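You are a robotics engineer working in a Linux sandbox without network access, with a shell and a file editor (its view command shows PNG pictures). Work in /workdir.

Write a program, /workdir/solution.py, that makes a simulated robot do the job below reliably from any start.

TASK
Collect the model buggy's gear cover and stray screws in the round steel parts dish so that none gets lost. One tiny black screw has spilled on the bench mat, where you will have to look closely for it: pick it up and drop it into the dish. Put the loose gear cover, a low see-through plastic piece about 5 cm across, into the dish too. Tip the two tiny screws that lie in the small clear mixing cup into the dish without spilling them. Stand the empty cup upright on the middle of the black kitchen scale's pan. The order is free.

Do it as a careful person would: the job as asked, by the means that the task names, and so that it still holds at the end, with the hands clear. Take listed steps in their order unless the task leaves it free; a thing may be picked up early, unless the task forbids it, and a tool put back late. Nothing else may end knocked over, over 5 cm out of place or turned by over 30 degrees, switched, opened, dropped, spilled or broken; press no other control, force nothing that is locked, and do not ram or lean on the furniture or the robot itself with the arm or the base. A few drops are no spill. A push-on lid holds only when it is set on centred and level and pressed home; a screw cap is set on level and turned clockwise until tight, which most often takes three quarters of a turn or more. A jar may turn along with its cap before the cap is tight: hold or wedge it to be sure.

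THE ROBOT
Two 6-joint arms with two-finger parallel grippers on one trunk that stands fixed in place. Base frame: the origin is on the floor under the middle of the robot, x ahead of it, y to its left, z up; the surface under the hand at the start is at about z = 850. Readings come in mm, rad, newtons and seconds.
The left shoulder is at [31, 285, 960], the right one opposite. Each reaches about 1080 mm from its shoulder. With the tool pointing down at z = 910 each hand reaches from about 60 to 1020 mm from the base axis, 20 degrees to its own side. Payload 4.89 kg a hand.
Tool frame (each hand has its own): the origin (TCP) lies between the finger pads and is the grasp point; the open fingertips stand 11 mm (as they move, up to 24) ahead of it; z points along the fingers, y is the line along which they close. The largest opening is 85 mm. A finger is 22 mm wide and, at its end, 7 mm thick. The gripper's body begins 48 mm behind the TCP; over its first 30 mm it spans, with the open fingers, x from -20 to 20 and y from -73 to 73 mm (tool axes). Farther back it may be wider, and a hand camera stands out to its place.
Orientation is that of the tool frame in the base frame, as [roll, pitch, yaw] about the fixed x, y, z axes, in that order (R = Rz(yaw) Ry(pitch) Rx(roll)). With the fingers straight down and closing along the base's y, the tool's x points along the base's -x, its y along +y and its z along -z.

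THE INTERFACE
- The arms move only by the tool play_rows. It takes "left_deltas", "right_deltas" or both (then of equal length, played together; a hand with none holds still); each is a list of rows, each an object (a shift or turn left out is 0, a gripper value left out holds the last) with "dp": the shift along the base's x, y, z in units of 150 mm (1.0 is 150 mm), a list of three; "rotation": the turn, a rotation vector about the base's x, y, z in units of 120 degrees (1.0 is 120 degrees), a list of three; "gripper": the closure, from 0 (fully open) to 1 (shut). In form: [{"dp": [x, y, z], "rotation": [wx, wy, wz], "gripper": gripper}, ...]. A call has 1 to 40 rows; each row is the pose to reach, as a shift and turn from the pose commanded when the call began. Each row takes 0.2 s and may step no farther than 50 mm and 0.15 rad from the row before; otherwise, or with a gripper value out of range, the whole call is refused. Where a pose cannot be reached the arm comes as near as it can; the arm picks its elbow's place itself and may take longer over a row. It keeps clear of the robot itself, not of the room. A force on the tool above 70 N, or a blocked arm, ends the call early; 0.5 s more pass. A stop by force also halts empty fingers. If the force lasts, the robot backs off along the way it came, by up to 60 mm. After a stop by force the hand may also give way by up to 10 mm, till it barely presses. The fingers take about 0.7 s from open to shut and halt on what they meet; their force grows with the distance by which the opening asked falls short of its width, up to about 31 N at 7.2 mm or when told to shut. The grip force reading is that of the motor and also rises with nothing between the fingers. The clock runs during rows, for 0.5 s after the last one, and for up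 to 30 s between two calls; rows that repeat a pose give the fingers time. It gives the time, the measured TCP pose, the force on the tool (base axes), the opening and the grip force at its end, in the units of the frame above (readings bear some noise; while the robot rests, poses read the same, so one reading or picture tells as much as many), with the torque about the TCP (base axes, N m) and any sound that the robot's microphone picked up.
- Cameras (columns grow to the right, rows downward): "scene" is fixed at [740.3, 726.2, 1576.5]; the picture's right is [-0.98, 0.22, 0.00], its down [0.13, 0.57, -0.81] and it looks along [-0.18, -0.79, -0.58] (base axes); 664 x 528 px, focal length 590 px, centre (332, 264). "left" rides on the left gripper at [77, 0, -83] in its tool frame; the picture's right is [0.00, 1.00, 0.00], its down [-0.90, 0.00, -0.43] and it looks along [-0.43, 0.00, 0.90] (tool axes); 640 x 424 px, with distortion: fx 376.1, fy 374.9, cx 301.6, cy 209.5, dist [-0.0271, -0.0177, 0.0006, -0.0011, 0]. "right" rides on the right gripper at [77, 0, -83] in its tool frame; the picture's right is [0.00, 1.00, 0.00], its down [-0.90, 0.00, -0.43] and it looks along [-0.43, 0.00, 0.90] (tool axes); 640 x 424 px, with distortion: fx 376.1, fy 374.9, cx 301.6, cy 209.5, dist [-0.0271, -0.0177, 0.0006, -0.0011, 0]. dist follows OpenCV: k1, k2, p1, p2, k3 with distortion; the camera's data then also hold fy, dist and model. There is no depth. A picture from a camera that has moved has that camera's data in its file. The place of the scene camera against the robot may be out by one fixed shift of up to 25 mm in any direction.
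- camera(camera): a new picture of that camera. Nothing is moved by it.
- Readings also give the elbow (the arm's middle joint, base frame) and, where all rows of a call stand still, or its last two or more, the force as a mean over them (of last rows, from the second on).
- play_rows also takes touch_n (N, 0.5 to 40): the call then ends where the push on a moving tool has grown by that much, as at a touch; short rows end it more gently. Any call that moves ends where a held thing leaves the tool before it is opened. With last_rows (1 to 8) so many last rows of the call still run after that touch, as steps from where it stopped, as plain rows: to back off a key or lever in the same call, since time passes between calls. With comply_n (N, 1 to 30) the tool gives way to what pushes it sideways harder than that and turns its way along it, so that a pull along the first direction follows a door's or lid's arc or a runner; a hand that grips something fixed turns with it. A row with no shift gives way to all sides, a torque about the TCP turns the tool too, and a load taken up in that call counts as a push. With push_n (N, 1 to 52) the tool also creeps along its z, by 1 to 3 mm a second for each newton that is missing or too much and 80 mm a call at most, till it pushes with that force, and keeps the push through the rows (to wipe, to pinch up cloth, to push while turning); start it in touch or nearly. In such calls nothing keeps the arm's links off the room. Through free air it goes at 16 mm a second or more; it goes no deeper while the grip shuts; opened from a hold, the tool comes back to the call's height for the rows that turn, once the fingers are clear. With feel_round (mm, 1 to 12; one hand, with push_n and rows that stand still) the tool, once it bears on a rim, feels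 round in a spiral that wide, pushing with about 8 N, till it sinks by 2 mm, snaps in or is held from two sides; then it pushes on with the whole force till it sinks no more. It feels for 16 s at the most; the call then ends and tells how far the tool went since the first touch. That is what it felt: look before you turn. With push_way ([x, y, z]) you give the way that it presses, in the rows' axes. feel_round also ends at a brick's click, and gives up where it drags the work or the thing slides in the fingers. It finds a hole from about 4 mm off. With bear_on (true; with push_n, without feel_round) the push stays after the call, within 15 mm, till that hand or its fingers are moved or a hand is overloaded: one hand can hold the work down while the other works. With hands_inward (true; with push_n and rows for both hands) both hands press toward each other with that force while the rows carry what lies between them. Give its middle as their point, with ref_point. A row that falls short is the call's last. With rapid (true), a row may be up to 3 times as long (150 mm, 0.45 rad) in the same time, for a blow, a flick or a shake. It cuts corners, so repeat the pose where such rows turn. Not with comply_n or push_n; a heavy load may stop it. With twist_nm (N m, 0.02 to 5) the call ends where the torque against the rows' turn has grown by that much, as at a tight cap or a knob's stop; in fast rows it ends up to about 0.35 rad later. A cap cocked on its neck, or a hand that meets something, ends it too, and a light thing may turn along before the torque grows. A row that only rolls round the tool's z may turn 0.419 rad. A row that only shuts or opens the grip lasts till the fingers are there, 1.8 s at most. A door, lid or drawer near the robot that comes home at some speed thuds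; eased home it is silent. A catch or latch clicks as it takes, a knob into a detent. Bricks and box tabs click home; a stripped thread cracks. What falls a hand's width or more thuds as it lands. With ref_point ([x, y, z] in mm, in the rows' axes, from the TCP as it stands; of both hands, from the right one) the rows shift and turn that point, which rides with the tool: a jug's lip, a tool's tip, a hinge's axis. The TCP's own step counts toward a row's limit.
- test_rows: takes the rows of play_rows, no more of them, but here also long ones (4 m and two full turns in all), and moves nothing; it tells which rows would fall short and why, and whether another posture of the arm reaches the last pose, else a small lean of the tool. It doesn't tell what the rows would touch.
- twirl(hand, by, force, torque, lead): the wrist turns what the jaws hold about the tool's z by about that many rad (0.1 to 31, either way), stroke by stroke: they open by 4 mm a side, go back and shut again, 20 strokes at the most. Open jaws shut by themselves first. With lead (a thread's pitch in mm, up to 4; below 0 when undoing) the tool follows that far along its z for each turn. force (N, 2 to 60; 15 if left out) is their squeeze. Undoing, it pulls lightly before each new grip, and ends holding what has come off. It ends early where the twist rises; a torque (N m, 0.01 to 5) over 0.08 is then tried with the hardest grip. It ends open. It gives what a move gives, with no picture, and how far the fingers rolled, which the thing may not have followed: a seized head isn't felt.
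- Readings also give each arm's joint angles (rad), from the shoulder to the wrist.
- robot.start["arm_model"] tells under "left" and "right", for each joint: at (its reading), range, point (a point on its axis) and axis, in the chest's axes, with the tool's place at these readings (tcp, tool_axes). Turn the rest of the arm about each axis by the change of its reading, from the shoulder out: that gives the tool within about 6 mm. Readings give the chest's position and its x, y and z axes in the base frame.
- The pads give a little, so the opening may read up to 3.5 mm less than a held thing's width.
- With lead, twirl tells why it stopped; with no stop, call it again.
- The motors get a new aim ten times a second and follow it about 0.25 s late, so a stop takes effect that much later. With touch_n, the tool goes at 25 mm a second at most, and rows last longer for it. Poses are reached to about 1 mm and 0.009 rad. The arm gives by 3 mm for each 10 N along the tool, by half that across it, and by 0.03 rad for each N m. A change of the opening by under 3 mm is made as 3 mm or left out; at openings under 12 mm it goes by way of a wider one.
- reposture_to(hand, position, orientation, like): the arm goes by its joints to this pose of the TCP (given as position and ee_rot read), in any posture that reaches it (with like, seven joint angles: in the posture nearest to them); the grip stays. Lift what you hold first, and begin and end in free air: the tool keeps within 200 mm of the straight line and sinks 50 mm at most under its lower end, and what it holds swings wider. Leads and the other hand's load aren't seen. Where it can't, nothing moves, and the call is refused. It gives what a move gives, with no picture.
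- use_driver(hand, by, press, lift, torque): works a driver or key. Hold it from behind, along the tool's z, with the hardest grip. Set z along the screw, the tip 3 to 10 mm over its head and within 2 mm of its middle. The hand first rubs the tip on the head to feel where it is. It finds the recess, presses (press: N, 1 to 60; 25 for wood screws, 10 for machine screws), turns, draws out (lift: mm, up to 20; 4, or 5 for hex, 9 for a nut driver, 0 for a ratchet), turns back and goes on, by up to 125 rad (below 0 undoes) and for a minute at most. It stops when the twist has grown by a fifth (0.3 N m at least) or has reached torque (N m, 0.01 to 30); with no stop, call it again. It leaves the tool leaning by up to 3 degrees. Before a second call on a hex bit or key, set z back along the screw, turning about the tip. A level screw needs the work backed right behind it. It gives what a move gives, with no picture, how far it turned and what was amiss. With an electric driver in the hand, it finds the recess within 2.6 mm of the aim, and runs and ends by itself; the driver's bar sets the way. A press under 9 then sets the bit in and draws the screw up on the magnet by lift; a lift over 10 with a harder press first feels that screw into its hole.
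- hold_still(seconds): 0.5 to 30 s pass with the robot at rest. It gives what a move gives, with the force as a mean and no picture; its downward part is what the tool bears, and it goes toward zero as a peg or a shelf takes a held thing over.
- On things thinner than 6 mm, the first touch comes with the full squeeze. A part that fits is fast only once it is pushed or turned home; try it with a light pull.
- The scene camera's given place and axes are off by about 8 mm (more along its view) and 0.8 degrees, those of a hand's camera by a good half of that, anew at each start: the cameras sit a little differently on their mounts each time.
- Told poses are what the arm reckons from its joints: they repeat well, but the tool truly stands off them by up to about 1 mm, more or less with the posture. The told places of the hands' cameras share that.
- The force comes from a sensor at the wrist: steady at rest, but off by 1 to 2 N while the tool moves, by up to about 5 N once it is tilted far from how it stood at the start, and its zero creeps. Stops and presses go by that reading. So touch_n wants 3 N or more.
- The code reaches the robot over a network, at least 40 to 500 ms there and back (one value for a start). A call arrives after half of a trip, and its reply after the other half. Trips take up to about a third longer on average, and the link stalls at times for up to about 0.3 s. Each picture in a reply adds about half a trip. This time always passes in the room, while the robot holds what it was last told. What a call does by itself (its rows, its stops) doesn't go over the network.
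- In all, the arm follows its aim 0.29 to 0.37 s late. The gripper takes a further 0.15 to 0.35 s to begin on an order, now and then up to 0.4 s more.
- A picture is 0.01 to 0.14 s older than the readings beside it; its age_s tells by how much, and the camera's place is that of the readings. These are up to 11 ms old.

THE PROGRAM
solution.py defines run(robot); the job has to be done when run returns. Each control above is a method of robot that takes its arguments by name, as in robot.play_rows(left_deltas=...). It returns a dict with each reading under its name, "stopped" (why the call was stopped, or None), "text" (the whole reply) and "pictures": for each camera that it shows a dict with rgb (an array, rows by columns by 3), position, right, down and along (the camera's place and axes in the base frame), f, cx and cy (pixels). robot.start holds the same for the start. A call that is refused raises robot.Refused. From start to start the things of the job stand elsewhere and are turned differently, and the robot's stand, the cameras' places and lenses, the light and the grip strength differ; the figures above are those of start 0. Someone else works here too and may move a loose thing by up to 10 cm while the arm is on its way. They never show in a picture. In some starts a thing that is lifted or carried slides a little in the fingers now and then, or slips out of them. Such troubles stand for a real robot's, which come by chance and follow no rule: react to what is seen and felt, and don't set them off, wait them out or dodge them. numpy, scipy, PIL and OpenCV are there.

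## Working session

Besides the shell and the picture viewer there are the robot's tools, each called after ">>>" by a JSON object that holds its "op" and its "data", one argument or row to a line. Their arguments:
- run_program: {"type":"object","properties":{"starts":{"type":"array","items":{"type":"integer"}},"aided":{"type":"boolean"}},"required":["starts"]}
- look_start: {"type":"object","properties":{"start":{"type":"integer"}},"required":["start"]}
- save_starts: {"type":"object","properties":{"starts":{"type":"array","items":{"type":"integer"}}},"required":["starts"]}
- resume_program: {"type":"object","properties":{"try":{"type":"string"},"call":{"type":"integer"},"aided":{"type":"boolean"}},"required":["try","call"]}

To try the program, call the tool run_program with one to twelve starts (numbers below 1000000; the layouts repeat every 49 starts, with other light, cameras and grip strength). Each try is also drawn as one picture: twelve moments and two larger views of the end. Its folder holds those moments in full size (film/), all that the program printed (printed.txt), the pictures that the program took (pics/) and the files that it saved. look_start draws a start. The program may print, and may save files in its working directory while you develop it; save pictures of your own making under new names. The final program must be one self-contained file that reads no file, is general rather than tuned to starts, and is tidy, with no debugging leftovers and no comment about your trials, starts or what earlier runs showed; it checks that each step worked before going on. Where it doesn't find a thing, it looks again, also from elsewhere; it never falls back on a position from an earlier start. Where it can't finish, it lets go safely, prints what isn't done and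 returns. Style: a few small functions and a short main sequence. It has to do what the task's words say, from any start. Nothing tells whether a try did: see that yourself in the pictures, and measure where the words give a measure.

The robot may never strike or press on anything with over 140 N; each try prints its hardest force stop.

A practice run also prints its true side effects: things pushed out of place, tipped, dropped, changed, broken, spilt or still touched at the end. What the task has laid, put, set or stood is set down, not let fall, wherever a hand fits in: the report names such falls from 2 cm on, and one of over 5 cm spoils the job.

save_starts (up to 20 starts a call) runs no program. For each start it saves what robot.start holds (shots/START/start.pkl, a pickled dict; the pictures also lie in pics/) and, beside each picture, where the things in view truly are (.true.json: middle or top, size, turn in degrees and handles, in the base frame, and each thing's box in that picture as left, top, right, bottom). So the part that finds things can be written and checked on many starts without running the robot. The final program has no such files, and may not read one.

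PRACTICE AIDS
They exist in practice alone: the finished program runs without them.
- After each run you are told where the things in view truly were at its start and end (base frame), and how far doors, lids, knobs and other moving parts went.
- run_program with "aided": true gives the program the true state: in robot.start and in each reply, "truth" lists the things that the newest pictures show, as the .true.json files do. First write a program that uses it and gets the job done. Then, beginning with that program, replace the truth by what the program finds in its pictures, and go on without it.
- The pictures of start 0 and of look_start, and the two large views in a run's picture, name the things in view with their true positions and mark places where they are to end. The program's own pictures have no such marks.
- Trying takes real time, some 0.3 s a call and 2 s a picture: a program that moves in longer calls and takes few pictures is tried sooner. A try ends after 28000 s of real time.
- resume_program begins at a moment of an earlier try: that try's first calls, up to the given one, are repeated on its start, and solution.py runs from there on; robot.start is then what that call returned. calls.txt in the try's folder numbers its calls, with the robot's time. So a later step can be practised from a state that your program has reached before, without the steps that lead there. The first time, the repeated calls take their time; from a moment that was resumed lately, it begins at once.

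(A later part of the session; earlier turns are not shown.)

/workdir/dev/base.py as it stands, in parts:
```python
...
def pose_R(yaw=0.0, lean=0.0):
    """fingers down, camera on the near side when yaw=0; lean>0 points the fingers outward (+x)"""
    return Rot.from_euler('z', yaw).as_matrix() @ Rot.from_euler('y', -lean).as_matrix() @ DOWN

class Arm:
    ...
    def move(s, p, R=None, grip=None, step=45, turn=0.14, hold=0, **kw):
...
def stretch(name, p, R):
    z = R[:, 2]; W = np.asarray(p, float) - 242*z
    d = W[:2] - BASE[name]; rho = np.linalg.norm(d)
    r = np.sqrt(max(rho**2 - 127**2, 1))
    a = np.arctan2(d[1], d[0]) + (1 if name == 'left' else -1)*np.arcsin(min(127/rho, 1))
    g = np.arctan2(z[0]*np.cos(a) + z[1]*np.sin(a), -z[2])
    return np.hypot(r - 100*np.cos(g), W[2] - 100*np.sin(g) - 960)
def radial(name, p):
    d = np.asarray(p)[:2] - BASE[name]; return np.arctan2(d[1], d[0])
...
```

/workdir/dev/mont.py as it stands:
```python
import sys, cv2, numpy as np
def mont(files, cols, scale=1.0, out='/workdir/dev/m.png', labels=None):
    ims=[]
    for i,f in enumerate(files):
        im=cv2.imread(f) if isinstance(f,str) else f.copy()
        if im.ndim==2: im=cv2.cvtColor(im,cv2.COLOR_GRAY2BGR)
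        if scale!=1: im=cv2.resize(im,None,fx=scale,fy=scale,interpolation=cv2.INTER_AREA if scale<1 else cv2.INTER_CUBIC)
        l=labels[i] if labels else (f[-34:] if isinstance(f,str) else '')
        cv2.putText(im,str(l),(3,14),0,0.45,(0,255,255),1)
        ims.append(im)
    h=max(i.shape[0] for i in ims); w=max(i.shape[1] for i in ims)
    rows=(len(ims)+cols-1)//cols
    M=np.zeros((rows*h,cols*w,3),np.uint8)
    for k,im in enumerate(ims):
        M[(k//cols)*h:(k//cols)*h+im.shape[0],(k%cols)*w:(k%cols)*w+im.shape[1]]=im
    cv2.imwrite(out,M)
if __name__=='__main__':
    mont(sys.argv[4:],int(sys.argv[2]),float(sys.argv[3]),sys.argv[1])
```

>>> {"op": "run_program", "data": {
  "starts": [1,2,3],
  "aided": true
}}

```text
start 1: the program ran to its end; ended at 115 s after 74 calls; force stops 0; side effects: none; picture: runs/005_start1/film.png
truly, at the start (base frame, mm): steel parts dish middle [441.0, -257.0, 871.0], turned -23.0 degrees; clear gear cover middle [949.0, -1.0, 858.0], turned -74.0 degrees; mixing cup middle [501.0, -21.0, 878.0], turned -40.0 degrees; kitchen scale pan top [458.0, 290.0, 868.0], turned -90.0 degrees; kitchen scale tare button middle [354.0, 235.0, 869.0], slid to -0.0 (shut 0.0, open 2.0); kitchen scale middle [440.0, 290.0, 859.0], turned -90.0 degrees; ribbed front wheel middle [640.0, 200.0, 877.0], turned 0.0 degrees; front suspension arm middle [638.0, 237.0, 875.0], turned to -0.1 degrees (shut -2.0, open 11.0); tie rod middle [655.0, 232.0, 877.0], slid to -0.0 (shut -7.0, open 7.0); steering rack middle [653.0, 276.0, 870.0], slid to -0.0 (shut -7.0, open 7.0); drag link middle [679.0, 257.0, 879.0], slid to -0.0 (shut -6.0, open 6.0); front suspension arm middle [636.0, 314.0, 875.0], turned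 to -0.1 degrees (shut -2.0, open 11.0); steering bellcrank middle [665.0, 266.0, 872.0], turned to -0.0 degrees (shut -25.0, open 25.0); battery pack middle [610.0, -210.0, 858.0], turned -102.0 degrees; steering bellcrank middle [664.0, 286.0, 872.0], turned to -0.0 degrees (shut -25.0, open 25.0); tie rod middle [652.0, 318.0, 877.0], slid to -0.0 (shut -7.0, open 7.0)
truly, at the end (base frame, mm): motor screw middle [773.0, 55.0, 852.0], turned 37.0 degrees; steel parts dish middle [441.0, -257.0, 871.0], turned -23.0 degrees; clear gear cover middle [949.0, -1.0, 858.0], turned -74.0 degrees; mixing cup middle [501.0, -21.0, 878.0], turned -40.0 degrees; kitchen scale pan top [458.0, 290.0, 868.0], turned -90.0 degrees; kitchen scale middle [440.0, 290.0, 859.0], turned -90.0 degrees; kitchen scale tare button middle [354.0, 235.0, 869.0], slid to -0.0 (shut 0.0, open 2.0)
truly, parts that move: kitchen scale tare button slides from 0 (shut) to 2 (open) mm: -0 at the start, -0 to -0 on the way, -0 at the end; front suspension arm turns from -2 (shut) to 11 (open) degrees: -0.1 at the start, -0.1 to -0.1 on the way, -0.1 at the end; tie rod slides from -7 (shut) to 7 (open) mm: -0 at the start, -0 to -0 on the way, -0 at the end; steering rack slides from -7 (shut) to 7 (open) mm: -0 at the start, -0 to -0 on the way, -0 at the end; drag link slides from -6 (shut) to 6 (open) mm: -0 at the start, -0 to -0 on the way, -0 at the end; front suspension arm turns from -2 (shut) to 11 (open) degrees: -0.1 at the start, -0.1 to -0.1 on the way, -0.1 at the end; steering bellcrank turns from -25 (shut) to 25 (open) degrees: -0 at the start, -0 to -0 on the way, -0 at the end; steering bellcrank turns from -25 (shut) to 25 (open) degrees: -0 at the start, -0 to -0 on the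 way, -0 at the end
scale 440.0 290.0
motor screw {'name': 'motor screw', 'centre': [773.0, 55.0, 852.0], 'size': [4.0, 4.0, 5.0], 'yaw': 37.0, 'tilt': 74, 'foot_top_z': [849.0, 855.0]}
clear gear cover {'name': 'clear gear cover', 'centre': [949.0, -1.0, 858.0], 'size': [54.0, 46.0, 17.0], 'yaw': -74.0, 'tilt': 0, 'foot_top_z': [850.0, 867.0]}
mixing cup {'name': 'mixing cup', 'centre': [501.0, -21.0, 878.0], 'size': [46.0, 45.0, 55.0], 'yaw': -40.0, 'tilt': 0, 'foot_top_z': [850.0, 905.0]}
steel parts dish {'name': 'steel parts dish', 'centre': [441.0, -257.0, 871.0], 'size': [150.0, 146.0, 42.0], 'yaw': -23.0, 'tilt': 0, 'foot_top_z': [850.0, 892.0]}

start 2: the program ran to its end; ended at 105 s after 74 calls; force stops 0; side effects: none; picture: runs/005_start2/film.png
truly, at the start (base frame, mm): steel parts dish middle [461.0, -41.0, 871.0], turned 178.0 degrees; clear gear cover middle [984.0, 34.0, 858.0], turned 101.0 degrees; mixing cup middle [555.0, 84.0, 878.0], turned 45.0 degrees; kitchen scale pan top [508.0, 240.0, 868.0], turned -90.0 degrees; kitchen scale middle [490.0, 240.0, 859.0], turned -90.0 degrees; kitchen scale tare button middle [404.0, 185.0, 869.0], slid to -0.0 (shut 0.0, open 2.0); ribbed front wheel middle [688.0, 298.0, 877.0], turned -3.0 degrees; steering knuckle middle [688.0, 291.0, 877.0], turned to -0.0 degrees (shut -25.0, open 25.0); battery pack middle [660.0, -260.0, 858.0], turned -102.0 degrees; front suspension arm middle [686.0, 264.0, 875.0], turned to -0.1 degrees (shut -2.0, open 11.0)
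truly, at the end (base frame, mm): steel parts dish middle [461.0, -41.0, 871.0], turned 178.0 degrees; clear gear cover middle [984.0, 34.0, 858.0], turned 101.0 degrees; mixing cup middle [555.0, 84.0, 878.0], turned 45.0 degrees; kitchen scale pan top [508.0, 240.0, 868.0], turned -90.0 degrees; kitchen scale middle [490.0, 240.0, 859.0], turned -90.0 degrees; kitchen scale tare button middle [404.0, 185.0, 869.0], slid to -0.0 (shut 0.0, open 2.0)
truly, parts that move: kitchen scale tare button slides from 0 (shut) to 2 (open) mm: -0 at the start, -0 to -0 on the way, -0 at the end; steering knuckle turns from -25 (shut) to 25 (open) degrees: -0 at the start, -0 to -0 on the way, -0 at the end; front suspension arm turns from -2 (shut) to 11 (open) degrees: -0.1 at the start, -0.1 to -0.1 on the way, -0.1 at the end; charger mode dial turns from 0 (shut) to 90 (open) degrees: 0 at the start, 0 to 0 on the way, 0 at the end; charger start key slides from 0 (shut) to 2 (open) mm: -0 at the start, -0 to -0 on the way, -0 at the end; run-in voltage dial turns from 0 (shut) to 90 (open) degrees: 0 at the start, 0 to 0 on the way, 0 at the end; run-in stand switch slides from 0 (shut) to 8 (open) mm: 0 at the start, 0 to 0 on the way, 0 at the end; motor shaft turns from 0 (shut) to 360 (open) degrees: -0 at the start, -0 to -0 on the way, -0 at the end
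scale 490.0 240.0
motor screw {'name': 'motor screw', 'centre': [823.0, 5.0, 852.0], 'size': [4.0, 4.0, 5.0], 'yaw': 37.0, 'tilt': 74, 'foot_top_z': [849.0, 855.0]}
clear gear cover {'name': 'clear gear cover', 'centre': [984.0, 34.0, 858.0], 'size': [54.0, 46.0, 17.0], 'yaw': 101.0, 'tilt': 0, 'foot_top_z': [850.0, 867.0]}
mixing cup {'name': 'mixing cup', 'centre': [555.0, 84.0, 878.0], 'size': [46.0, 45.0, 55.0], 'yaw': 45.0, 'tilt': 0, 'foot_top_z': [850.0, 905.0]}
steel parts dish {'name': 'steel parts dish', 'centre': [461.0, -41.0, 871.0], 'size': [150.0, 146.0, 42.0], 'yaw': 178.0, 'tilt': 0, 'foot_top_z': [850.0, 892.0]}

start 3: the program ran to its end; ended at 116 s after 74 calls; force stops 0; side effects: none; picture: runs/005_start3/film.png
truly, at the start (base frame, mm): steel parts dish middle [570.0, -195.0, 871.0], turned -74.0 degrees; clear gear cover middle [785.0, 60.0, 858.0], turned -132.0 degrees; mixing cup middle [692.0, 32.0, 878.0], turned 54.0 degrees; kitchen scale pan top [608.0, 240.0, 868.0], turned -90.0 degrees; kitchen scale tare button middle [504.0, 185.0, 869.0], slid to -0.0 (shut 0.0, open 2.0); kitchen scale middle [590.0, 240.0, 859.0], turned -90.0 degrees; battery pack middle [760.0, -260.0, 858.0], turned -102.0 degrees; battery pack middle [765.0, -330.0, 858.0], turned -10.0 degrees
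truly, at the end (base frame, mm): motor screw middle [923.0, 5.0, 852.0], turned 37.0 degrees; steel parts dish middle [570.0, -195.0, 871.0], turned -74.0 degrees; clear gear cover middle [785.0, 60.0, 858.0], turned -132.0 degrees; mixing cup middle [692.0, 32.0, 878.0], turned 54.0 degrees; kitchen scale pan top [608.0, 240.0, 868.0], turned -90.0 degrees
truly, parts that move: kitchen scale tare button slides from 0 (shut) to 2 (open) mm: -0 at the start, -0 to -0 on the way, -0 at the end; run-in voltage dial turns from 0 (shut) to 90 (open) degrees: 0 at the start, 0 to 0 on the way, 0 at the end; run-in stand switch slides from 0 (shut) to 8 (open) mm: 0 at the start, 0 to 0 on the way, 0 at the end; motor shaft turns from 0 (shut) to 360 (open) degrees: -0 at the start, -0 to -0 on the way, -0 at the end; motor shaft turns from 0 (shut) to 360 (open) degrees: 0 at the start, 0 to 0 on the way, 0 at the end; charger mode dial turns from 0 (shut) to 90 (open) degrees: 0 at the start, 0 to 0 on the way, 0 at the end; motor shaft turns from 0 (shut) to 360 (open) degrees: -0 at the start, -0 to -0 on the way, 0 at the end; ultrasonic bath lid turns from 0 (shut) to 100 (open) degrees: -0 at the start, -0 to -0 on the way, -0 at the end
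short right [np.float64(1030.0), np.float64(120.0), 975] [963.2 119.4 974.4] None
scale 590.0 240.0
motor screw {'name': 'motor screw', 'centre': [923.0, 5.0, 852.0], 'size': [4.0, 4.0, 5.0], 'yaw': 37.0, 'tilt': 74, 'foot_top_z': [849.0, 855.0]}
clear gear cover {'name': 'clear gear cover', 'centre': [785.0, 60.0, 858.0], 'size': [54.0, 46.0, 17.0], 'yaw': -132.0, 'tilt': 0, 'foot_top_z': [850.0, 867.0]}
mixing cup {'name': 'mixing cup', 'centre': [692.0, 32.0, 878.0], 'size': [46.0, 45.0, 55.0], 'yaw': 54.0, 'tilt': 0, 'foot_top_z': [850.0, 905.0]}
steel parts dish {'name': 'steel parts dish', 'centre': [570.0, -195.0, 871.0], 'size': [150.0, 146.0, 42.0], 'yaw': -74.0, 'tilt': 0, 'foot_top_z': [850.0, 892.0]}
```

```bash
cd /workdir; cat dev/base.py > solution.py; cat >> solution.py <<'E'

def tip(w): return np.interp(w, [0, 17, 34, 42, 51, 68, 85], [24.2, 24.3, 23.3, 22.2, 20.6, 16.8, 11.1])
def G(w): return float(np.clip(1 - w/85.2, 0, 1))
def reach_lean(name, p, yaw, lim=806):
    for lean in np.radians(np.arange(0, 50, 1)):
        if stretch(name, p, pose_R(yaw, lean)) < lim: break
    return lean
def run(robot):
    L, A = Arm(robot, 'left'), Arm(robot, 'right')
    log = []; T = {t['name']: t for t in robot.start['truth']}
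    def look(arm, tag):
        pic, r2 = arm.pic()
        pic = dict(pic); pic.update(tcp=arm.p.copy(), R=arm.R.copy(), tag=tag, hand=arm.name, truth=r2['truth'])
        for t in r2['truth']: T[t['name']] = t
        log.append(pic)
        print(tag, arm.p, 'w', arm.width, arm.last[arm.name+'_grip_force'], [(t['name'][:9], t['centre'], t['tilt']) for t in r2['truth'] if 'screw' in t['name'] or 'cover' in t['name'] or 'cup' in t['name']])
    sx, sy = np.array(T['kitchen scale pan']['top'][:2]) - [18, 0]
    L.move([330, 480, 1200])
    A.move([sx+300, sy-235, 1000], pose_R(0.4, 0.2)); look(A, 'find')
    c = np.array(T['motor screw']['centre']); dish = np.array(T['steel parts dish']['centre'])
    yaw = radial('right', c); lean = reach_lean('right', [c[0], c[1], 885], yaw)
    R = pose_R(yaw, lean); print('lean', np.degrees(lean))
    off = 0 if lean == 0 else 7
    p = np.array([c[0], c[1], 851.]) - R @ [off, 0, 24.3]
    A.move(p + [0, 0, 30], R, grip=G(18), hold=2); look(A, 'above')
    A.move(p + [0, 0, 6], R)
    r = A.move(p - [0, 0, 6], step=1.5, touch_n=3); print(r['stopped'], A.force, A.p - p); look(A, 'down')
    A.move(A.cp + [0, 0, 0.3], grip=1.0, hold=3); print(A.force); look(A, 'shut')
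    A.move(A.cp + [0, 0, 40], step=15, hold=1); look(A, 'lift')
    A.move(A.cp + [-30, 0, 50]); A.move([dish[0]-20, dish[1], 960], pose_R(yaw, 0), hold=1); look(A, 'over')
    A.move([dish[0]-20, dish[1], 885], step=20, hold=1); look(A, 'in')
    A.move(A.cp, grip=G(18), hold=2); look(A, 'open')
    r = A.move([dish[0]+10, dish[1], 885]); r = A.move([dish[0]+10, dish[1], 870], step=2, touch_n=3); print('floor', A.p)
    A.move([dish[0]+20, dish[1], 1000], pose_R(0, 0), grip=0, hold=1); look(A, 'dish')
    # cup
    c = np.array(T['mixing cup']['centre']); al = np.radians(45)
    R = pose_R(-0.3, al); p = np.array([c[0], c[1], 887.]) - 3*R[:, 2]
    A.move(p + [0, 0, 90], R, grip=G(70)); A.move(p - 60*R[:, 2]); look(A, 'precup')
    A.move(p, step=15, hold=1); look(A, 'atcup')
    A.move(p, grip=G(38), hold=4); look(A, 'cupshut')
    A.move(p + [0, 0, 70], step=20, hold=1); look(A, 'cuplift')
    h = radial('right', dish) - np.pi/2; e = np.array([np.cos(h), np.sin(h), 0])
    q = np.array([dish[0], dish[1], 957]) - 15*e
    A.move(q, pose_R(h, al), step=30, hold=1); look(A, 'cupover')
    for th in (60, 80, 90, 100, 110, 120, 125):
        q[2] = 935
        r = A.move(q, pose_R(h, al - np.radians(th)), turn=0.1, hold=3); look(A, f'th{th}')
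        print('   ', r['stopped'], r['right_joint angles'], A.force, [l for l in r['text'].split('\n') if 'sound' in l or 'hear' in l])
    q[2] = 957
    A.move(q, pose_R(h, al)); look(A, 'back')
    g = np.array(T['kitchen scale pan']['top']); R = pose_R(0.3, al); p = g + [0, 0, 37] - 3*R[:, 2]
    A.move(p + [0, 0, 50], R); A.move(p + [0, 0, 6], step=20)
    r = A.move(p - [0, 0, 6], step=1.5, touch_n=3); print(r['stopped'], A.force, A.p - p); look(A, 'set')
    A.move(A.cp, grip=G(70), hold=3); A.move(A.cp - 60*R[:, 2], step=20); look(A, 'left it')
    A.move(A.cp + [0, 0, 80])
    # cover
    c = np.array(T['clear gear cover']['centre'])
    yaw = radial('right', c); lean = reach_lean('right', [c[0], c[1], 885], yaw); R = pose_R(yaw, lean); print('lean', np.degrees(lean))
    p = np.array([c[0], c[1], 852 + 11*np.sin(lean)]) - 22.5*R[:, 2]
    A.move(p - 120*R[:, 2], R, grip=G(72)); A.move(p - 50*R[:, 2]); look(A, 'precover')
    A.move(p, step=15, hold=1); look(A, 'atcover')
    A.move(p, grip=G(30), hold=4); look(A, 'covershut')
    A.move(p - 90*R[:, 2], step=20, hold=1); look(A, 'coverlift')
    q = p + [dish[0]-c[0], dish[1]-c[1], 0]
    A.move(q + [0, 0, 90], step=30); A.move(q + [0, 0, 12], step=20)
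    r = A.move(q - [0, 0, 3], step=1.5, touch_n=3); print(r['stopped'], A.force, A.p - q); look(A, 'coverset')
    A.move(A.cp, grip=G(A.width+14), hold=3); A.move(A.cp + [0, 0, 90], step=20)
    A.move([dish[0]+20, dish[1], 1000], pose_R(0, 0), grip=0, hold=1); look(A, 'dish')
    pickle.dump(log, open('scan.pkl', 'wb'))
E
```

```text
(no output)
```

>>> {"op": "run_program", "data": {
  "starts": [0],
  "aided": true
}}

```text
start 0: the program ran to its end; ended at 87 s after 75 calls; force stops 0; side effects: none; picture: runs/006_start0/film.png
truly, at the start (base frame, mm): steel parts dish middle [593.0, -108.0, 871.0], turned -27.0 degrees; clear gear cover middle [957.0, -35.0, 858.0], turned -21.0 degrees; mixing cup middle [410.0, 52.0, 878.0], turned 170.0 degrees; kitchen scale pan top [508.0, 190.0, 868.0], turned -90.0 degrees; kitchen scale tare button middle [404.0, 135.0, 869.0], slid to -0.0 (shut 0.0, open 2.0); kitchen scale middle [490.0, 190.0, 859.0], turned -90.0 degrees
truly, at the end (base frame, mm): motor screw middle [578.0, -106.0, 866.0], turned 107.0 degrees; steel parts dish middle [593.0, -108.0, 871.0], turned -27.0 degrees; clear gear cover middle [592.0, -108.0, 873.0], turned -21.0 degrees; mixing cup middle [508.0, 190.0, 896.0], turned -156.0 degrees; cover screw middle [599.0, -165.0, 865.0], turned 26.0 degrees; cover screw middle [606.0, -121.0, 865.0], turned -163.0 degrees; kitchen scale pan top [508.0, 190.0, 868.0], turned -90.0 degrees; cross wrench middle [765.0, -79.0, 854.0], turned -104.0 degrees; brushed motor middle [740.0, -220.0, 866.0], turned -90.0 degrees; wheel nut middle [690.0, 91.0, 877.0], turned 0.0 degrees; motor shaft middle [755.0, -275.0, 887.0], turned to -0.0 degrees (shut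 0.0, open 360.0); battery pack middle [660.0, -310.0, 858.0], turned -102.0 degrees; pinion gear middle [792.0, -6.0, 854.0], turned 110.0 degrees; ribbed front wheel middle [690.0, 100.0, 877.0], turned 0.0 degrees; brushed motor middle [755.0, -275.0, 866.0], turned -90.0 degrees; steering knuckle middle [690.0, 109.0, 877.0], turned to -0.0 degrees (shut -25.0, open 25.0)
truly, parts that move: kitchen scale tare button slides from 0 (shut) to 2 (open) mm: -0 at the start, -0 to -0 on the way, -0 at the end; steering knuckle turns from -25 (shut) to 25 (open) degrees: -0 at the start, -0 to -0 on the way, -0 at the end; rear suspension arm turns from -2 (shut) to 11 (open) degrees: -0 at the start, -0 to -0 on the way, -0 at the end; tie rod slides from -7 (shut) to 7 (open) mm: -0 at the start, -0 to -0 on the way, -0 at the end; run-in stand switch slides from 0 (shut) to 8 (open) mm: 0 at the start, 0 to 0 on the way, 0 at the end; front suspension arm turns from -2 (shut) to 11 (open) degrees: -0.1 at the start, -0.1 to -0.1 on the way, -0.1 at the end; drag link slides from -6 (shut) to 6 (open) mm: -0 at the start, -0 to -0 on the way, -0 at the end; front axle turns from 0 (shut) to 360 (open) degrees: -0 at the start, -0 to -0 on the way, -0 at the end
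5)]
    None [0.002, 0.583, 0.0, 1.538, 1.297, 0.668, 0.625] [-0.9  1.2 -3.4] []
th120 [585.4 -95.2 934.9] w 44.4 17.6 [('motor scr', [573.0, -107.0, 866.0], 74), ('clear gea', [957.0, -35.0, 858.0], 0), ('mixing cu', [580.0, -86.0, 938.0], 120)]
    None [-0.017, 0.661, 0.0, 1.47, 1.045, 0.597, 0.405] [-1.   0.2 -4. ] []
th125 [585.1 -95.2 935.5] w 44.4 17.8 [('motor scr', [573.0, -107.0, 866.0], 74), ('clear gea', [957.0, -35.0, 858.0], 0), ('mixing cu', [580.0, -86.0, 940.0], 125)]
    None [-0.024, 0.714, 0.0, 1.421, 0.887, 0.572, 0.272] [-1.1  0.6 -4.5] []
back [585.1 -95.5 957.6] w 44.4 18.2 [('motor scr', [573.0, -107.0, 866.0], 74), ('clear gea', [957.0, -35.0, 858.0], 0), ('mixing cu', [586.0, -98.0, 946.0], 0), ('cover scr', [599.0, -165.0, 865.0], 74), ('cover scr', [606.0, -121.0, 865.0], 74)]
stopped in row 7 (right hand): the force on the tool changed by as much as was asked; the commanded pose now lies on the row's line, as far along as the tool got [1.3 0.2 0.8] [-0.97342527 -0.27310697 -0.02132034]
set [505.  189.1 907.1] w 44.4 18.7 [('clear gea', [957.0, -35.0, 858.0], 0), ('mixing cu', [508.0, 190.0, 896.0], 0)]
left it [465.3 176.4 948.9] w 70.4 0.0 [('clear gea', [957.0, -35.0, 858.0], 0), ('mixing cu', [508.0, 190.0, 896.0], 0)]
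lean 19.0
precover [935.7 -44.1 923.5] w 73.2 0.1 [('clear gea', [957.0, -35.0, 858.0], 0), ('mixing cu', [508.0, 190.0, 896.0], 0)]
atcover [950.7 -38.1 876.5] w 73.2 0.0 [('clear gea', [957.0, -35.0, 858.0], 0), ('mixing cu', [508.0, 190.0, 896.0], 0)]
covershut [950.6 -37.8 876.7] w 34.8 17.1 [('clear gea', [956.0, -35.0, 859.0], 0), ('mixing cu', [508.0, 190.0, 896.0], 0)]
coverlift [923.9 -49.9 962.1] w 34.8 17.1 [('clear gea', [930.0, -47.0, 944.0], 0), ('mixing cu', [508.0, 190.0, 896.0], 0)]
stopped in row 2 (right hand): the force on the tool changed by as much as was asked; the commanded pose now lies on the row's line, as far along as the tool got [1.1 0.1 0.5] [ 0.33144429 -0.21080708 13.34458235]
coverset [ 586.6 -111.1  890.2] w 34.8 17.8 [('motor scr', [578.0, -106.0, 866.0], 74), ('clear gea', [592.0, -108.0, 873.0], 0), ('mixing cu', [508.0, 190.0, 896.0], 0), ('cover scr', [599.0, -165.0, 865.0], 74), ('cover scr', [606.0, -121.0, 865.0], 74)]
dish [ 612.7 -107.1 1000.3] w 85.2 0.0 [('motor scr', [578.0, -106.0, 866.0], 74), ('clear gea', [592.0, -108.0, 873.0], 0), ('mixing cu', [508.0, 190.0, 896.0], 0), ('cover scr', [599.0, -165.0, 865.0], 74), ('cover scr', [606.0, -121.0, 865.0], 74)]
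```

```bash
cd /workdir; head -32 runs/006_start0/printed.txt | sed "s/('clear gea', \[957.0, -35.0, 858.0\], 0),\?//; s/\.0,/,/g; s/stopped in row.*got/TOUCH/" | cut -c1-230; cat > dev/show.py <<'E'
import sys,pickle; sys.path.insert(0,'/workdir/dev')
from mont import mont
a=pickle.load(open(sys.argv[1]+'/scan.pkl','rb'))
sel=[p for p in a if p['tag'] in sys.argv[4:]]
mont([p['rgb'][...,::-1] for p in sel],int(sys.argv[2]),float(sys.argv[3]),labels=[p['tag'] for p in sel])
E
python3 dev/show.py runs/006_start0 4 0.75 down shut lift over in dish precup cupshut cupover th90 th110 th125 back precover coverlift
```

```text
find [ 789.7  -45.1 1000.4] w 85.2 0.0 [('motor scr', [823, -45, 852.0], 74),  ('mixing cu', [410, 52, 878.0], 0)]
lean 0.0
above [822.8 -45.5 904.9] w 18.8 0.1 [('motor scr', [823, -45, 852.0], 74),  ('mixing cu', [410, 52, 878.0], 0)]
TOUCH [-0.1 -0.5  0.6] [ 0.  -0.5 -1.1]
down [823.  -45.5 874.2] w 18.8 0.1 [('motor scr', [823, -45, 852.0], 74),  ('mixing cu', [410, 52, 878.0], 0)]
[ 0.2 -0.1  0.1]
shut [823.  -45.5 874.3] w 4.8 27.6 [('motor scr', [823, -45, 852.0], 74),  ('mixing cu', [410, 52, 878.0], 0)]
lift [822.8 -45.5 914.6] w 4.8 27.1 [('motor scr', [823, -45, 892.0], 74),  ('mixing cu', [410, 52, 878.0], 0)]
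over [ 572.7 -107.5  959.9] w 4.4 27.2 [('motor scr', [573, -107, 937.0], 74),  ('mixing cu', [410, 52, 878.0], 0)]
in [ 573.3 -107.   888.3] w 4.4 27.9 [('motor scr', [573, -107, 866.0], 74),  ('mixing cu', [410, 52, 878.0], 0)]
open [ 573.2 -107.1  888.4] w 18.0 0.1 [('motor scr', [573, -107, 866.0], 74),  ('mixing cu', [410, 52, 878.0], 0)]
floor [ 603.5 -107.7  888. ]
dish [ 612.2 -108.2  999.7] w 85.2 0.0 [('motor scr', [573, -107, 866.0], 74),  ('mixing cu', [410, 52, 878.0], 0)]
precup [367.1  65.  930.9] w 70.4 0.0 [ ('mixing cu', [410, 52, 878.0], 0), ('cover scr', [403, 53, 856.0], 0)]
atcup [407.5  52.7 888.8] w 70.4 0.1 [ ('mixing cu', [410, 52, 878.0], 0), ('cover scr', [415, 51, 856.0], 0), ('cover scr', [403, 53, 856.0], 0)]
cupshut [407.5  52.8 888.9] w 44.4 17.8 [ ('mixing cu', [410, 52, 878.0], 0), ('cover scr', [415, 52, 856.0], 0), ('cover scr', [403, 54, 856.0], 0)]
cuplift [407.4  53.  959. ] w 44.4 18.0 [ ('mixing cu', [410, 52, 948.0], 0), ('cover scr', [415, 52, 926.0], 0), ('cover scr', [403, 54, 926.0], 0)]
cupover [585.3 -95.  956.8] w 44.4 18.2 [('motor scr', [573, -107, 866.0], 74),  ('mixing cu', [587, -97, 946.0], 0), ('cover scr', [591, -101, 924.0], 0), ('cover scr', [583, -91, 924.0], 0)]
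th60 [585.  -94.9 935.2] w 44.4 17.8 [ ('mixing cu', [581, -88, 927.0], 60), ('cover scr', [577, -77, 904.0], 116), ('cover scr', [573, -79, 904.0], 153)]
    None [0.236, 0.375, 0, 1.669, 1.967, 1.325, 1.262] [-0.6  1.  -1. ] []
th80 [585.4 -95.1 934.8] w 44.4 18.1 [ ('mixing cu', [580, -86, 930.0], 80), ('cover scr', [572, -70, 912.0], 79), ('cover scr', [569, -71, 913.0], 172)]
    None [0.117, 0.422, 0, 1.648, 1.799, 1.018, 1.075] [-1.1  1.9 -2. ] []
th90 [585.1 -95.2 935. ] w 44.4 18.6 [ ('mixing cu', [579, -86, 932.0], 90), ('cover scr', [570, -67, 917.0], 69), ('cover scr', [567, -68, 918.0], 173)]
    None [0.07, 0.464, 0, 1.623, 1.667, 0.883, 0.955] [-1.2  1.3 -3. ] []
th100 [585.  -94.9 935.1] w 44.4 18.0 [('motor scr', [573, -107, 866.0], 74),  ('mixing cu', [579, -85, 934.0], 100), ('cover scr', [569, -64, 923.0], 59), ('cover scr', [566, -66, 924.0], 165)]
    None [0.031, 0.515, 0, 1.59, 1.508, 0.768, 0.812] [-1.2  1.1 -3.3] []
th110 [585.3 -94.9 934.9] w 44.4 18.4 [('motor scr', [573, -107, 866.0], 74),  ('mixing cu', [579, -85, 936.0], 110), ('cover scr', [571, -67, 927.0], 49), ('cover scr', [577, -80, 921.0], 155)]
    None [0.002, 0.583, 0, 1.538, 1.297, 0.668, 0.625] [-0.9  1.2 -3.4] []
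th120 [585.4 -95.2 934.9] w 44.4 17.6 [('motor scr', [573, -107, 866.0], 74),  ('mixing cu', [580, -86, 938.0], 120)]
    None [-0.017, 0.661, 0, 1.47, 1.045, 0.597, 0.405] [-1.   0.2 -4. ] []
th125 [585.1 -95.2 935.5] w 44.4 17.8 [('motor scr', [573, -107, 866.0], 74),  ('mixing cu', [580, -86, 940.0], 125)]
    None [-0.024, 0.714, 0, 1.421, 0.887, 0.572, 0.272] [-1.1  0.6 -4.5] []
```

View /workdir/dev/m.png

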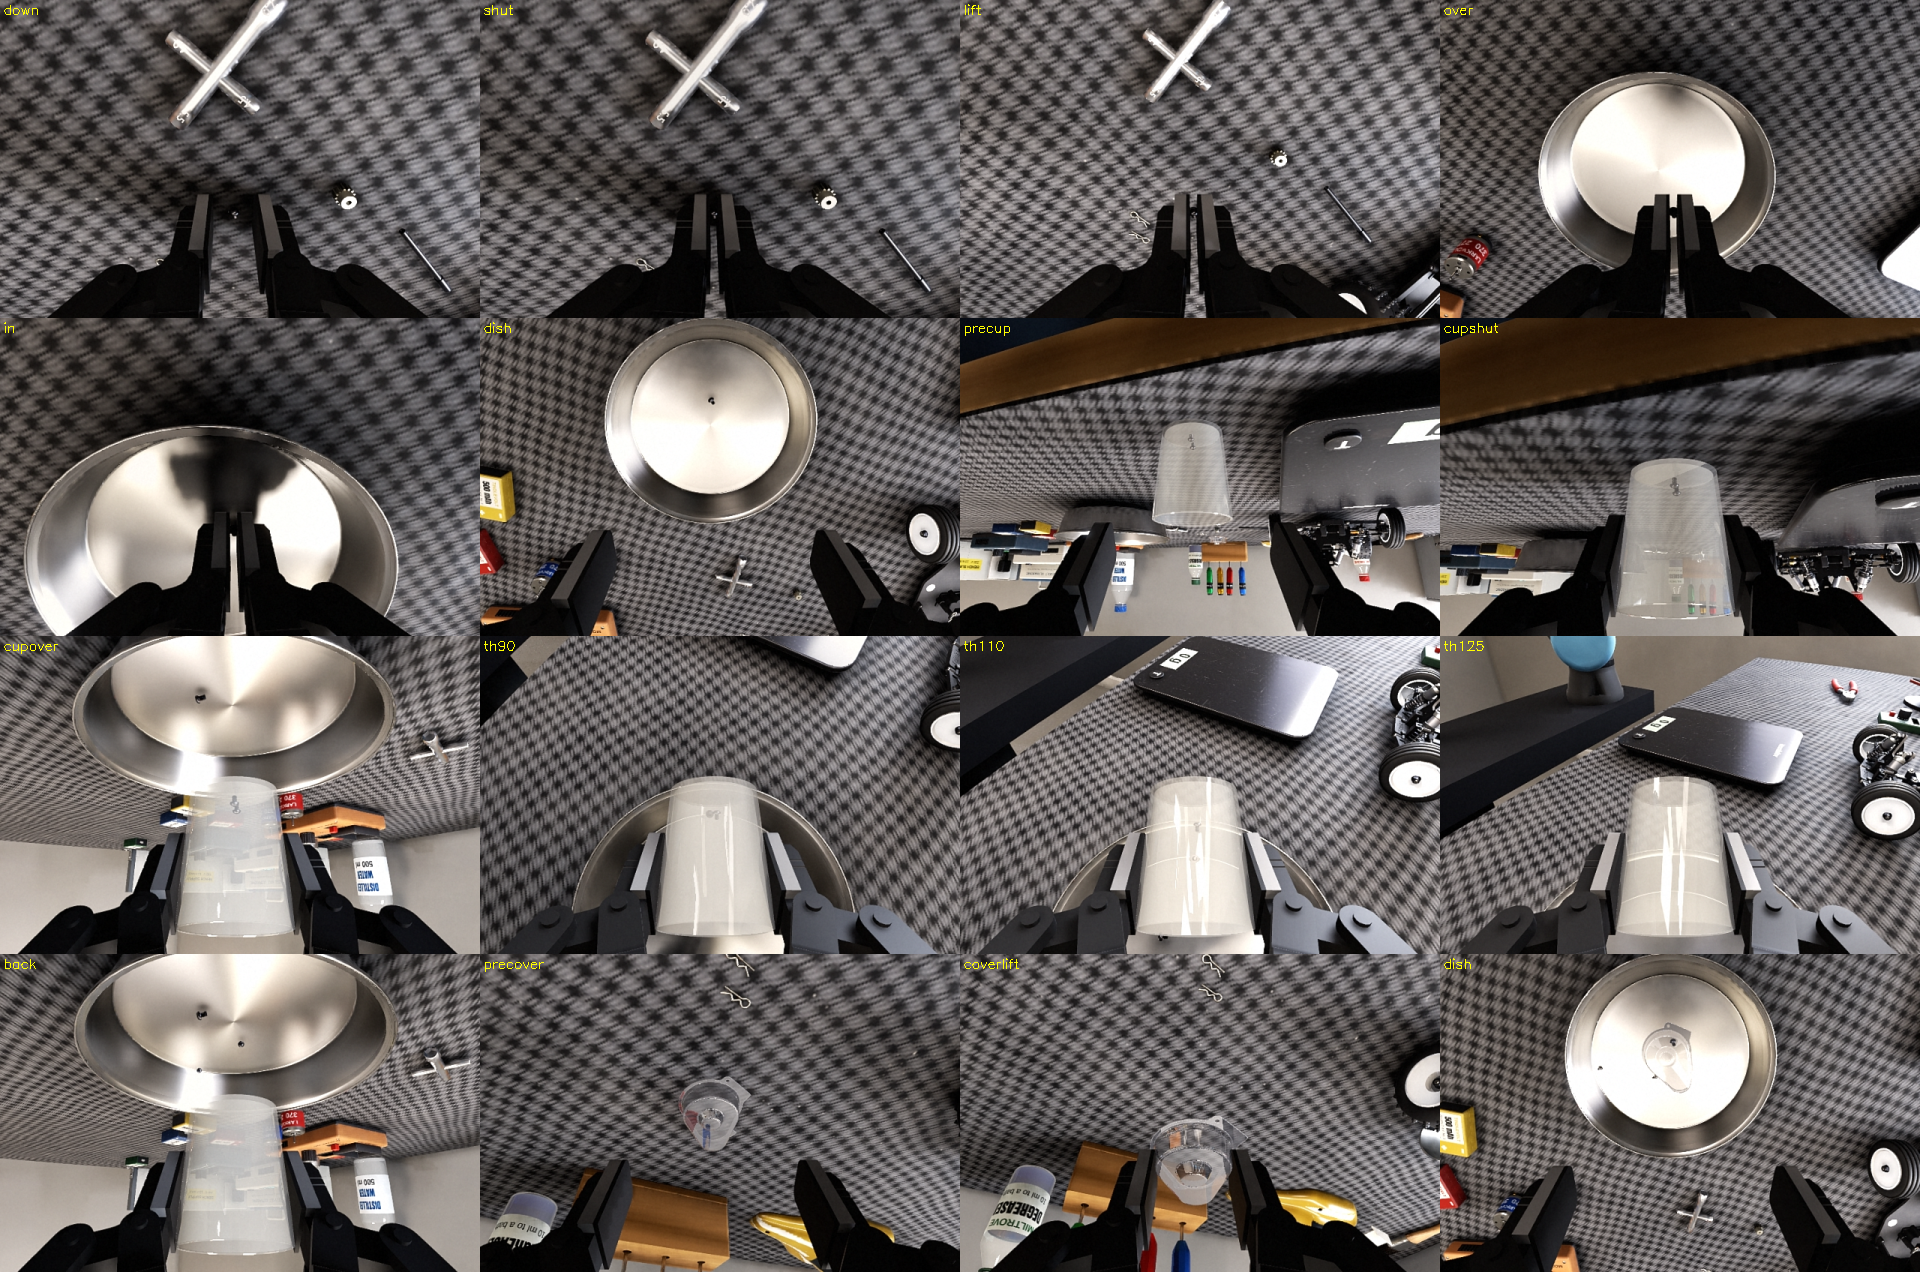

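```bash
cd /workdir; cat > dev/collect.py <<'E'
import pickle
import numpy as np
from scipy.spatial.transform import Rotation as Rot
MAT = 850.
def axes(h, lean): return Rot.from_euler('yz', [-lean, h]).as_matrix() @ np.diag([-1., 1., -1.])
def unit(a): return np.array([np.cos(a), np.sin(a)])
class Hand:
    def __init__(s, robot, name):
        s.robot, s.name = robot, name; s.side = 1 if name == 'left' else -1
        s.base = np.array([60., 420.*s.side]); s.read(robot.start)
    def read(s, r):
        s.r = r; s.R = Rot.from_euler('xyz', r[s.name+'_ee_rot']).as_matrix()
        h = np.arctan2(-s.R[0, 1], s.R[1, 1])
        s.pose = np.r_[r[s.name+'_position'], h, np.arctan2(s.R[:2, 2] @ unit(h), -s.R[2, 2])]
        s.width = r[s.name+'_grip_width']
    def move(s, pose, width=None, step=45, turn=0.13, rest=1, **kw):
        d = np.asarray(pose, float) - s.pose
        n = int(np.clip(np.ceil(max(np.linalg.norm(d[:3])/step, np.linalg.norm(d[3:])/turn)), 1, 40-rest))
        rows = []
        for k in list(range(1, n+1)) + [n]*rest:
            q = s.pose + d*k/n
            rows.append({'dp': list(d[:3]*k/n/150), 'rotation': list(Rot.from_matrix(axes(*q[3:]) @ s.R.T).as_rotvec()/np.radians(120))})
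            if width is not None: rows[-1]['gripper'] = float(np.clip(1-width/85.2, 0, 1))
        r = s.robot.play_rows(**{s.name+'_deltas': rows}, **kw); s.read(r)
        if r['stopped'] and not ('touch_n' in kw and 'as was asked' in r['stopped']): print('STOP', r['time_s'], s.pose.round(1), r['stopped'])
        elif not r['stopped'] and np.linalg.norm(s.pose[:3]-pose[:3]) > 4: print('SHORT', s.name, np.round(pose, 2), s.pose.round(2))
        for k in r:
            if 'sound' in k or 'heard' in k: print('SOUND', r['time_s'], r[k])
        return r['stopped']
    def by(s, d, **kw): return s.move(s.pose + np.r_[d, 0, 0], **kw)
    def stretch(s, q):
        z = axes(*q[3:])[:, 2]; W = np.asarray(q[:3], float) - 242*z
        d = W[:2] - s.base; rho = np.linalg.norm(d)
        a = np.arctan2(d[1], d[0]) + s.side*np.arcsin(min(127/rho, 1))
        g = np.arctan2(z[:2] @ unit(a), -z[2])
        return np.hypot(np.sqrt(max(rho**2-127**2, 1)) - 100*np.cos(g), W[2] - 100*np.sin(g) - 960)
    def radial(s, p): return np.arctan2(p[1]-s.base[1], p[0]-s.base[0])
    def leaned(s, p, h, least=0):
        for lean in np.radians(np.arange(least, 45, 1.)):
            if s.stretch([*p, h, lean]) < 806: break
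        return np.r_[p, h, lean]

def run(robot):
    L, A = Hand(robot, 'left'), Hand(robot, 'right')
    log = []; T = {t['name']: t for t in robot.start['truth']}
    def look(arm, tag):
        r2 = robot.camera(camera=arm.name); pic = dict(r2['pictures'][arm.name])
        pic.update(pose=arm.pose.copy(), R=arm.R.copy(), tag=tag, hand=arm.name, truth=r2['truth'], width=arm.width)
        for t in r2['truth']:
            o = T.get(t['name'])
            if o and 'centre' in t and t['name'] in ('motor screw', 'clear gear cover', 'mixing cup', 'steel parts dish', 'kitchen scale', 'cross wrench', 'pinion gear') and t['name'] not in mine and np.linalg.norm(np.subtract(o['centre'], t['centre'])) > 4:
                print('MOVED', t['name'], o['centre'], o['yaw'], t['centre'], t['yaw'], 'seen at', tag, len(log), arm.pose[:3].round())
            T[t['name']] = t
        log.append(pic)
    mine = set()
    def at(n): return np.array(T[n].get('centre', T[n].get('top')))
    def rel(n, arm): return (arm.R.T @ (at(n) - arm.pose[:3])).round(0), T[n]['tilt'], arm.width
    def park(a): a.move([*a.pose[:2], max(a.pose[2], 1050), *a.pose[3:]]); a.move([260, 540*a.side, 1200, 0, 0], width=85)
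    def nadir(a, p, z, tag):
        a.move([*a.pose[:2], max(a.pose[2], 1000), *a.pose[3:]])
        a.move(a.leaned([p[0]+45, p[1], z], 0, -15)); look(a, tag)
    try:
        park(L)
        for a in (L, A):
            for x, y, h in ((400, 400, 0), (560, 400, .3), (720, 400, 0), (860, 380, -.3), (850, 130, -.5), (720, 130, -.3), (560, 130, 0), (400, 130, -.3)):
                a.move(a.leaned([x, y*a.side, 1130], h*a.side)); look(a, 'survey')
            for z, h in ((1000, -.9), (1000, -.6), (1000, -.3), (1000, .3), (1000, .9)):
                a.move([520, 200*a.side, z, h*a.side, 0]); look(a, 'roll')
            park(a)
        sx, sy = at('kitchen scale pan')[:2] - [18, 0]
        for x, y in ((60, -400), (190, -400), (320, -400), (400, -300), (320, -200), (190, -200)):
            A.move(A.leaned([sx+x, sy+y, 965], 0.3)); look(A, 'scan')
        for n, z in (('kitchen scale pan', 1080), ('steel parts dish', 1000), ('mixing cup', 975)):
            nadir(A, at(n), z, n.split()[-1])
        dish = at('steel parts dish')
        # screw
        c = at('motor screw'); h = A.radial(c)
        A.move(A.leaned([c[0]-60, c[1], 1000], h))
        for dh, z in ((-.5, 925), (.5, 925), (0, 905)):
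            A.move(A.leaned([*(c[:2] + 10*unit(h+dh)), z], h+dh)); look(A, 'screw')
        c = at('motor screw'); q = A.leaned([c[0], c[1], 880], h)
        q[:3] = np.r_[c[:2], 851] - axes(*q[3:]) @ [min(7, 60*q[4]), 0, 24.3]
        A.move(q + [0, 0, 8, 0, 0], width=18); A.by([0, 0, -14], step=1.5, touch_n=3); mine.add('motor screw')
        A.by([0, 0, .3], width=0, rest=3); w0 = A.width
        A.move(A.pose + [*(-20*unit(h)), 50, 0, 0], step=15); look(A, 'lift'); w1 = A.width
        A.move([*A.pose[:2], 1000, *A.pose[3:]]); nadir(A, dish, 1000, 'dish+screw'); dish = at('steel parts dish')
        A.move([*dish[:2], 905, 0, 0]); A.by([0, 0, -12], step=5); print('screw lean', np.degrees(q[4]).round(), w0, w1, A.width)
        A.by([0, 0, 0], width=18, rest=2); A.by([0, 0, 60], width=18); A.by([0, 0, 0], width=85); nadir(A, dish, 1000, 'dish1')
        # cup
        nadir(A, at('mixing cup'), 975, 'cup'); c = at('mixing cup'); al = np.radians(50)
        hs = np.radians([0, 15, -15, 30, -30, -45, -60, -75])
        h = next((h for h in hs if np.linalg.norm(c[:2] - 85*unit(h) - dish[:2]) > 150), hs[-1])
        z = axes(h, al)[:, 2]; q = np.r_[np.r_[c[:2], 887] - 3*z, h, al]
        A.move(q + [0, 0, 110, 0, 0], width=70); A.move(q - np.r_[60*z, 0, 0]); look(A, 'precup')
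        q[:2] += at('mixing cup')[:2] - c[:2]
        A.move(q, step=15); mine.add('mixing cup'); A.by([0, 0, 0], width=38, rest=4); look(A, 'cupshut'); r0 = rel('mixing cup', A)
        A.by([0, 0, 60], step=20); look(A, 'cuplift'); r1 = rel('mixing cup', A)
        h = A.radial(dish) - np.pi/2
        A.move([*(dish[:2] - 15*unit(h)), 950, h, al], step=30); look(A, 'cupover')
        A.move([*(dish[:2] + 20*unit(h)), 1000, h, 0], step=30); look(A, 'dish+cup'); dish = at('steel parts dish')
        A.move([*(dish[:2] - 15*unit(h)), 926, h, al - np.radians(90)], step=20, turn=0.1); look(A, 'th90'); r2 = rel('mixing cup', A)
        A.move([*A.pose[:4], al - np.radians(123)], turn=0.05, rest=6); look(A, 'th123')
        A.move([*A.pose[:2], 950, h, al]); look(A, 'back'); r3 = rel('mixing cup', A)
        g = at('kitchen scale pan'); h = 0.3; z = axes(h, al)[:, 2]; q = np.r_[g + [0, 0, 37] - 3*z, h, al]
        A.move(q + [0, 0, 45, 0, 0], step=30); look(A, 'overpan'); A.move(q + [0, 0, 10, 0, 0], step=20); A.by([0, 0, -20], step=1.5, touch_n=3); look(A, 'set')
        print('cup', *r0, '|', *r1, '|', *r2, '|', *r3, '|', *rel('mixing cup', A))
        A.by([0, 0, 0], width=70, rest=3); A.by(-60*z, step=20); A.by([0, 0, 50], width=85)
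        nadir(A, g, 990, 'cup on pan'); nadir(A, dish, 1000, 'dish3')
        # cover
        c = at('clear gear cover')
        a = min((L, A), key=lambda a: max(np.linalg.norm(c[:2]-a.base), np.linalg.norm(dish[:2]-a.base)))
        if a is L: park(A)
        h = a.radial(c); a.move(a.leaned([*(c[:2] - 80*unit(h)), 1050], h))
        for dh, z, b in ((-.4, 985, 20), (.4, 985, 20), (0, 965, 15)):
            a.move(a.leaned([*(c[:2] - b*unit(h+dh)), z], h+dh, 10)); look(a, 'cover')
        c = at('clear gear cover'); q = a.leaned([c[0], c[1], 885], h); z = axes(*q[3:])[:, 2]
        q[:3] = np.r_[c[:2], 852 + 11*np.sin(q[4])] - 22.5*z
        a.move(q - np.r_[60*z, 0, 0], width=64); look(a, 'precover')
        s = a.move(q, step=5, touch_n=4); mine.add('clear gear cover'); a.by([0, 0, 0], width=25, rest=4); look(a, 'covershut'); r0 = rel('clear gear cover', a)
        a.by(-110*z, step=20); look(a, 'coverlift'); r1 = rel('clear gear cover', a)
        h = a.radial(dish)
        a.move([*(dish[:2] + 10*unit(h)), 1000, h, q[4]], step=30); look(a, 'dish+cover'); dish = at('steel parts dish')
        z = axes(h, q[4])[:, 2]; a.move([*(dish[:2] - 16*z[:2]), q[2] + 26, h, q[4]], step=20); a.by([0, 0, -20], step=1.5, touch_n=3); look(a, 'coverset')
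        print('cover', a.name, np.degrees(q[4]).round(), 'touch' if s else '', *r0, '|', *r1, '|', *rel('clear gear cover', a))
        a.by([0, 0, 0], width=a.width+12, rest=3); a.by([0, 0, 90], step=20); a.by([0, 0, 0], width=85); nadir(a, dish, 1000, 'dish4')
    finally:
        pickle.dump(log, open('scan.pkl', 'wb'))
E
cp dev/collect.py solution.py
```

```text
(no output)
```

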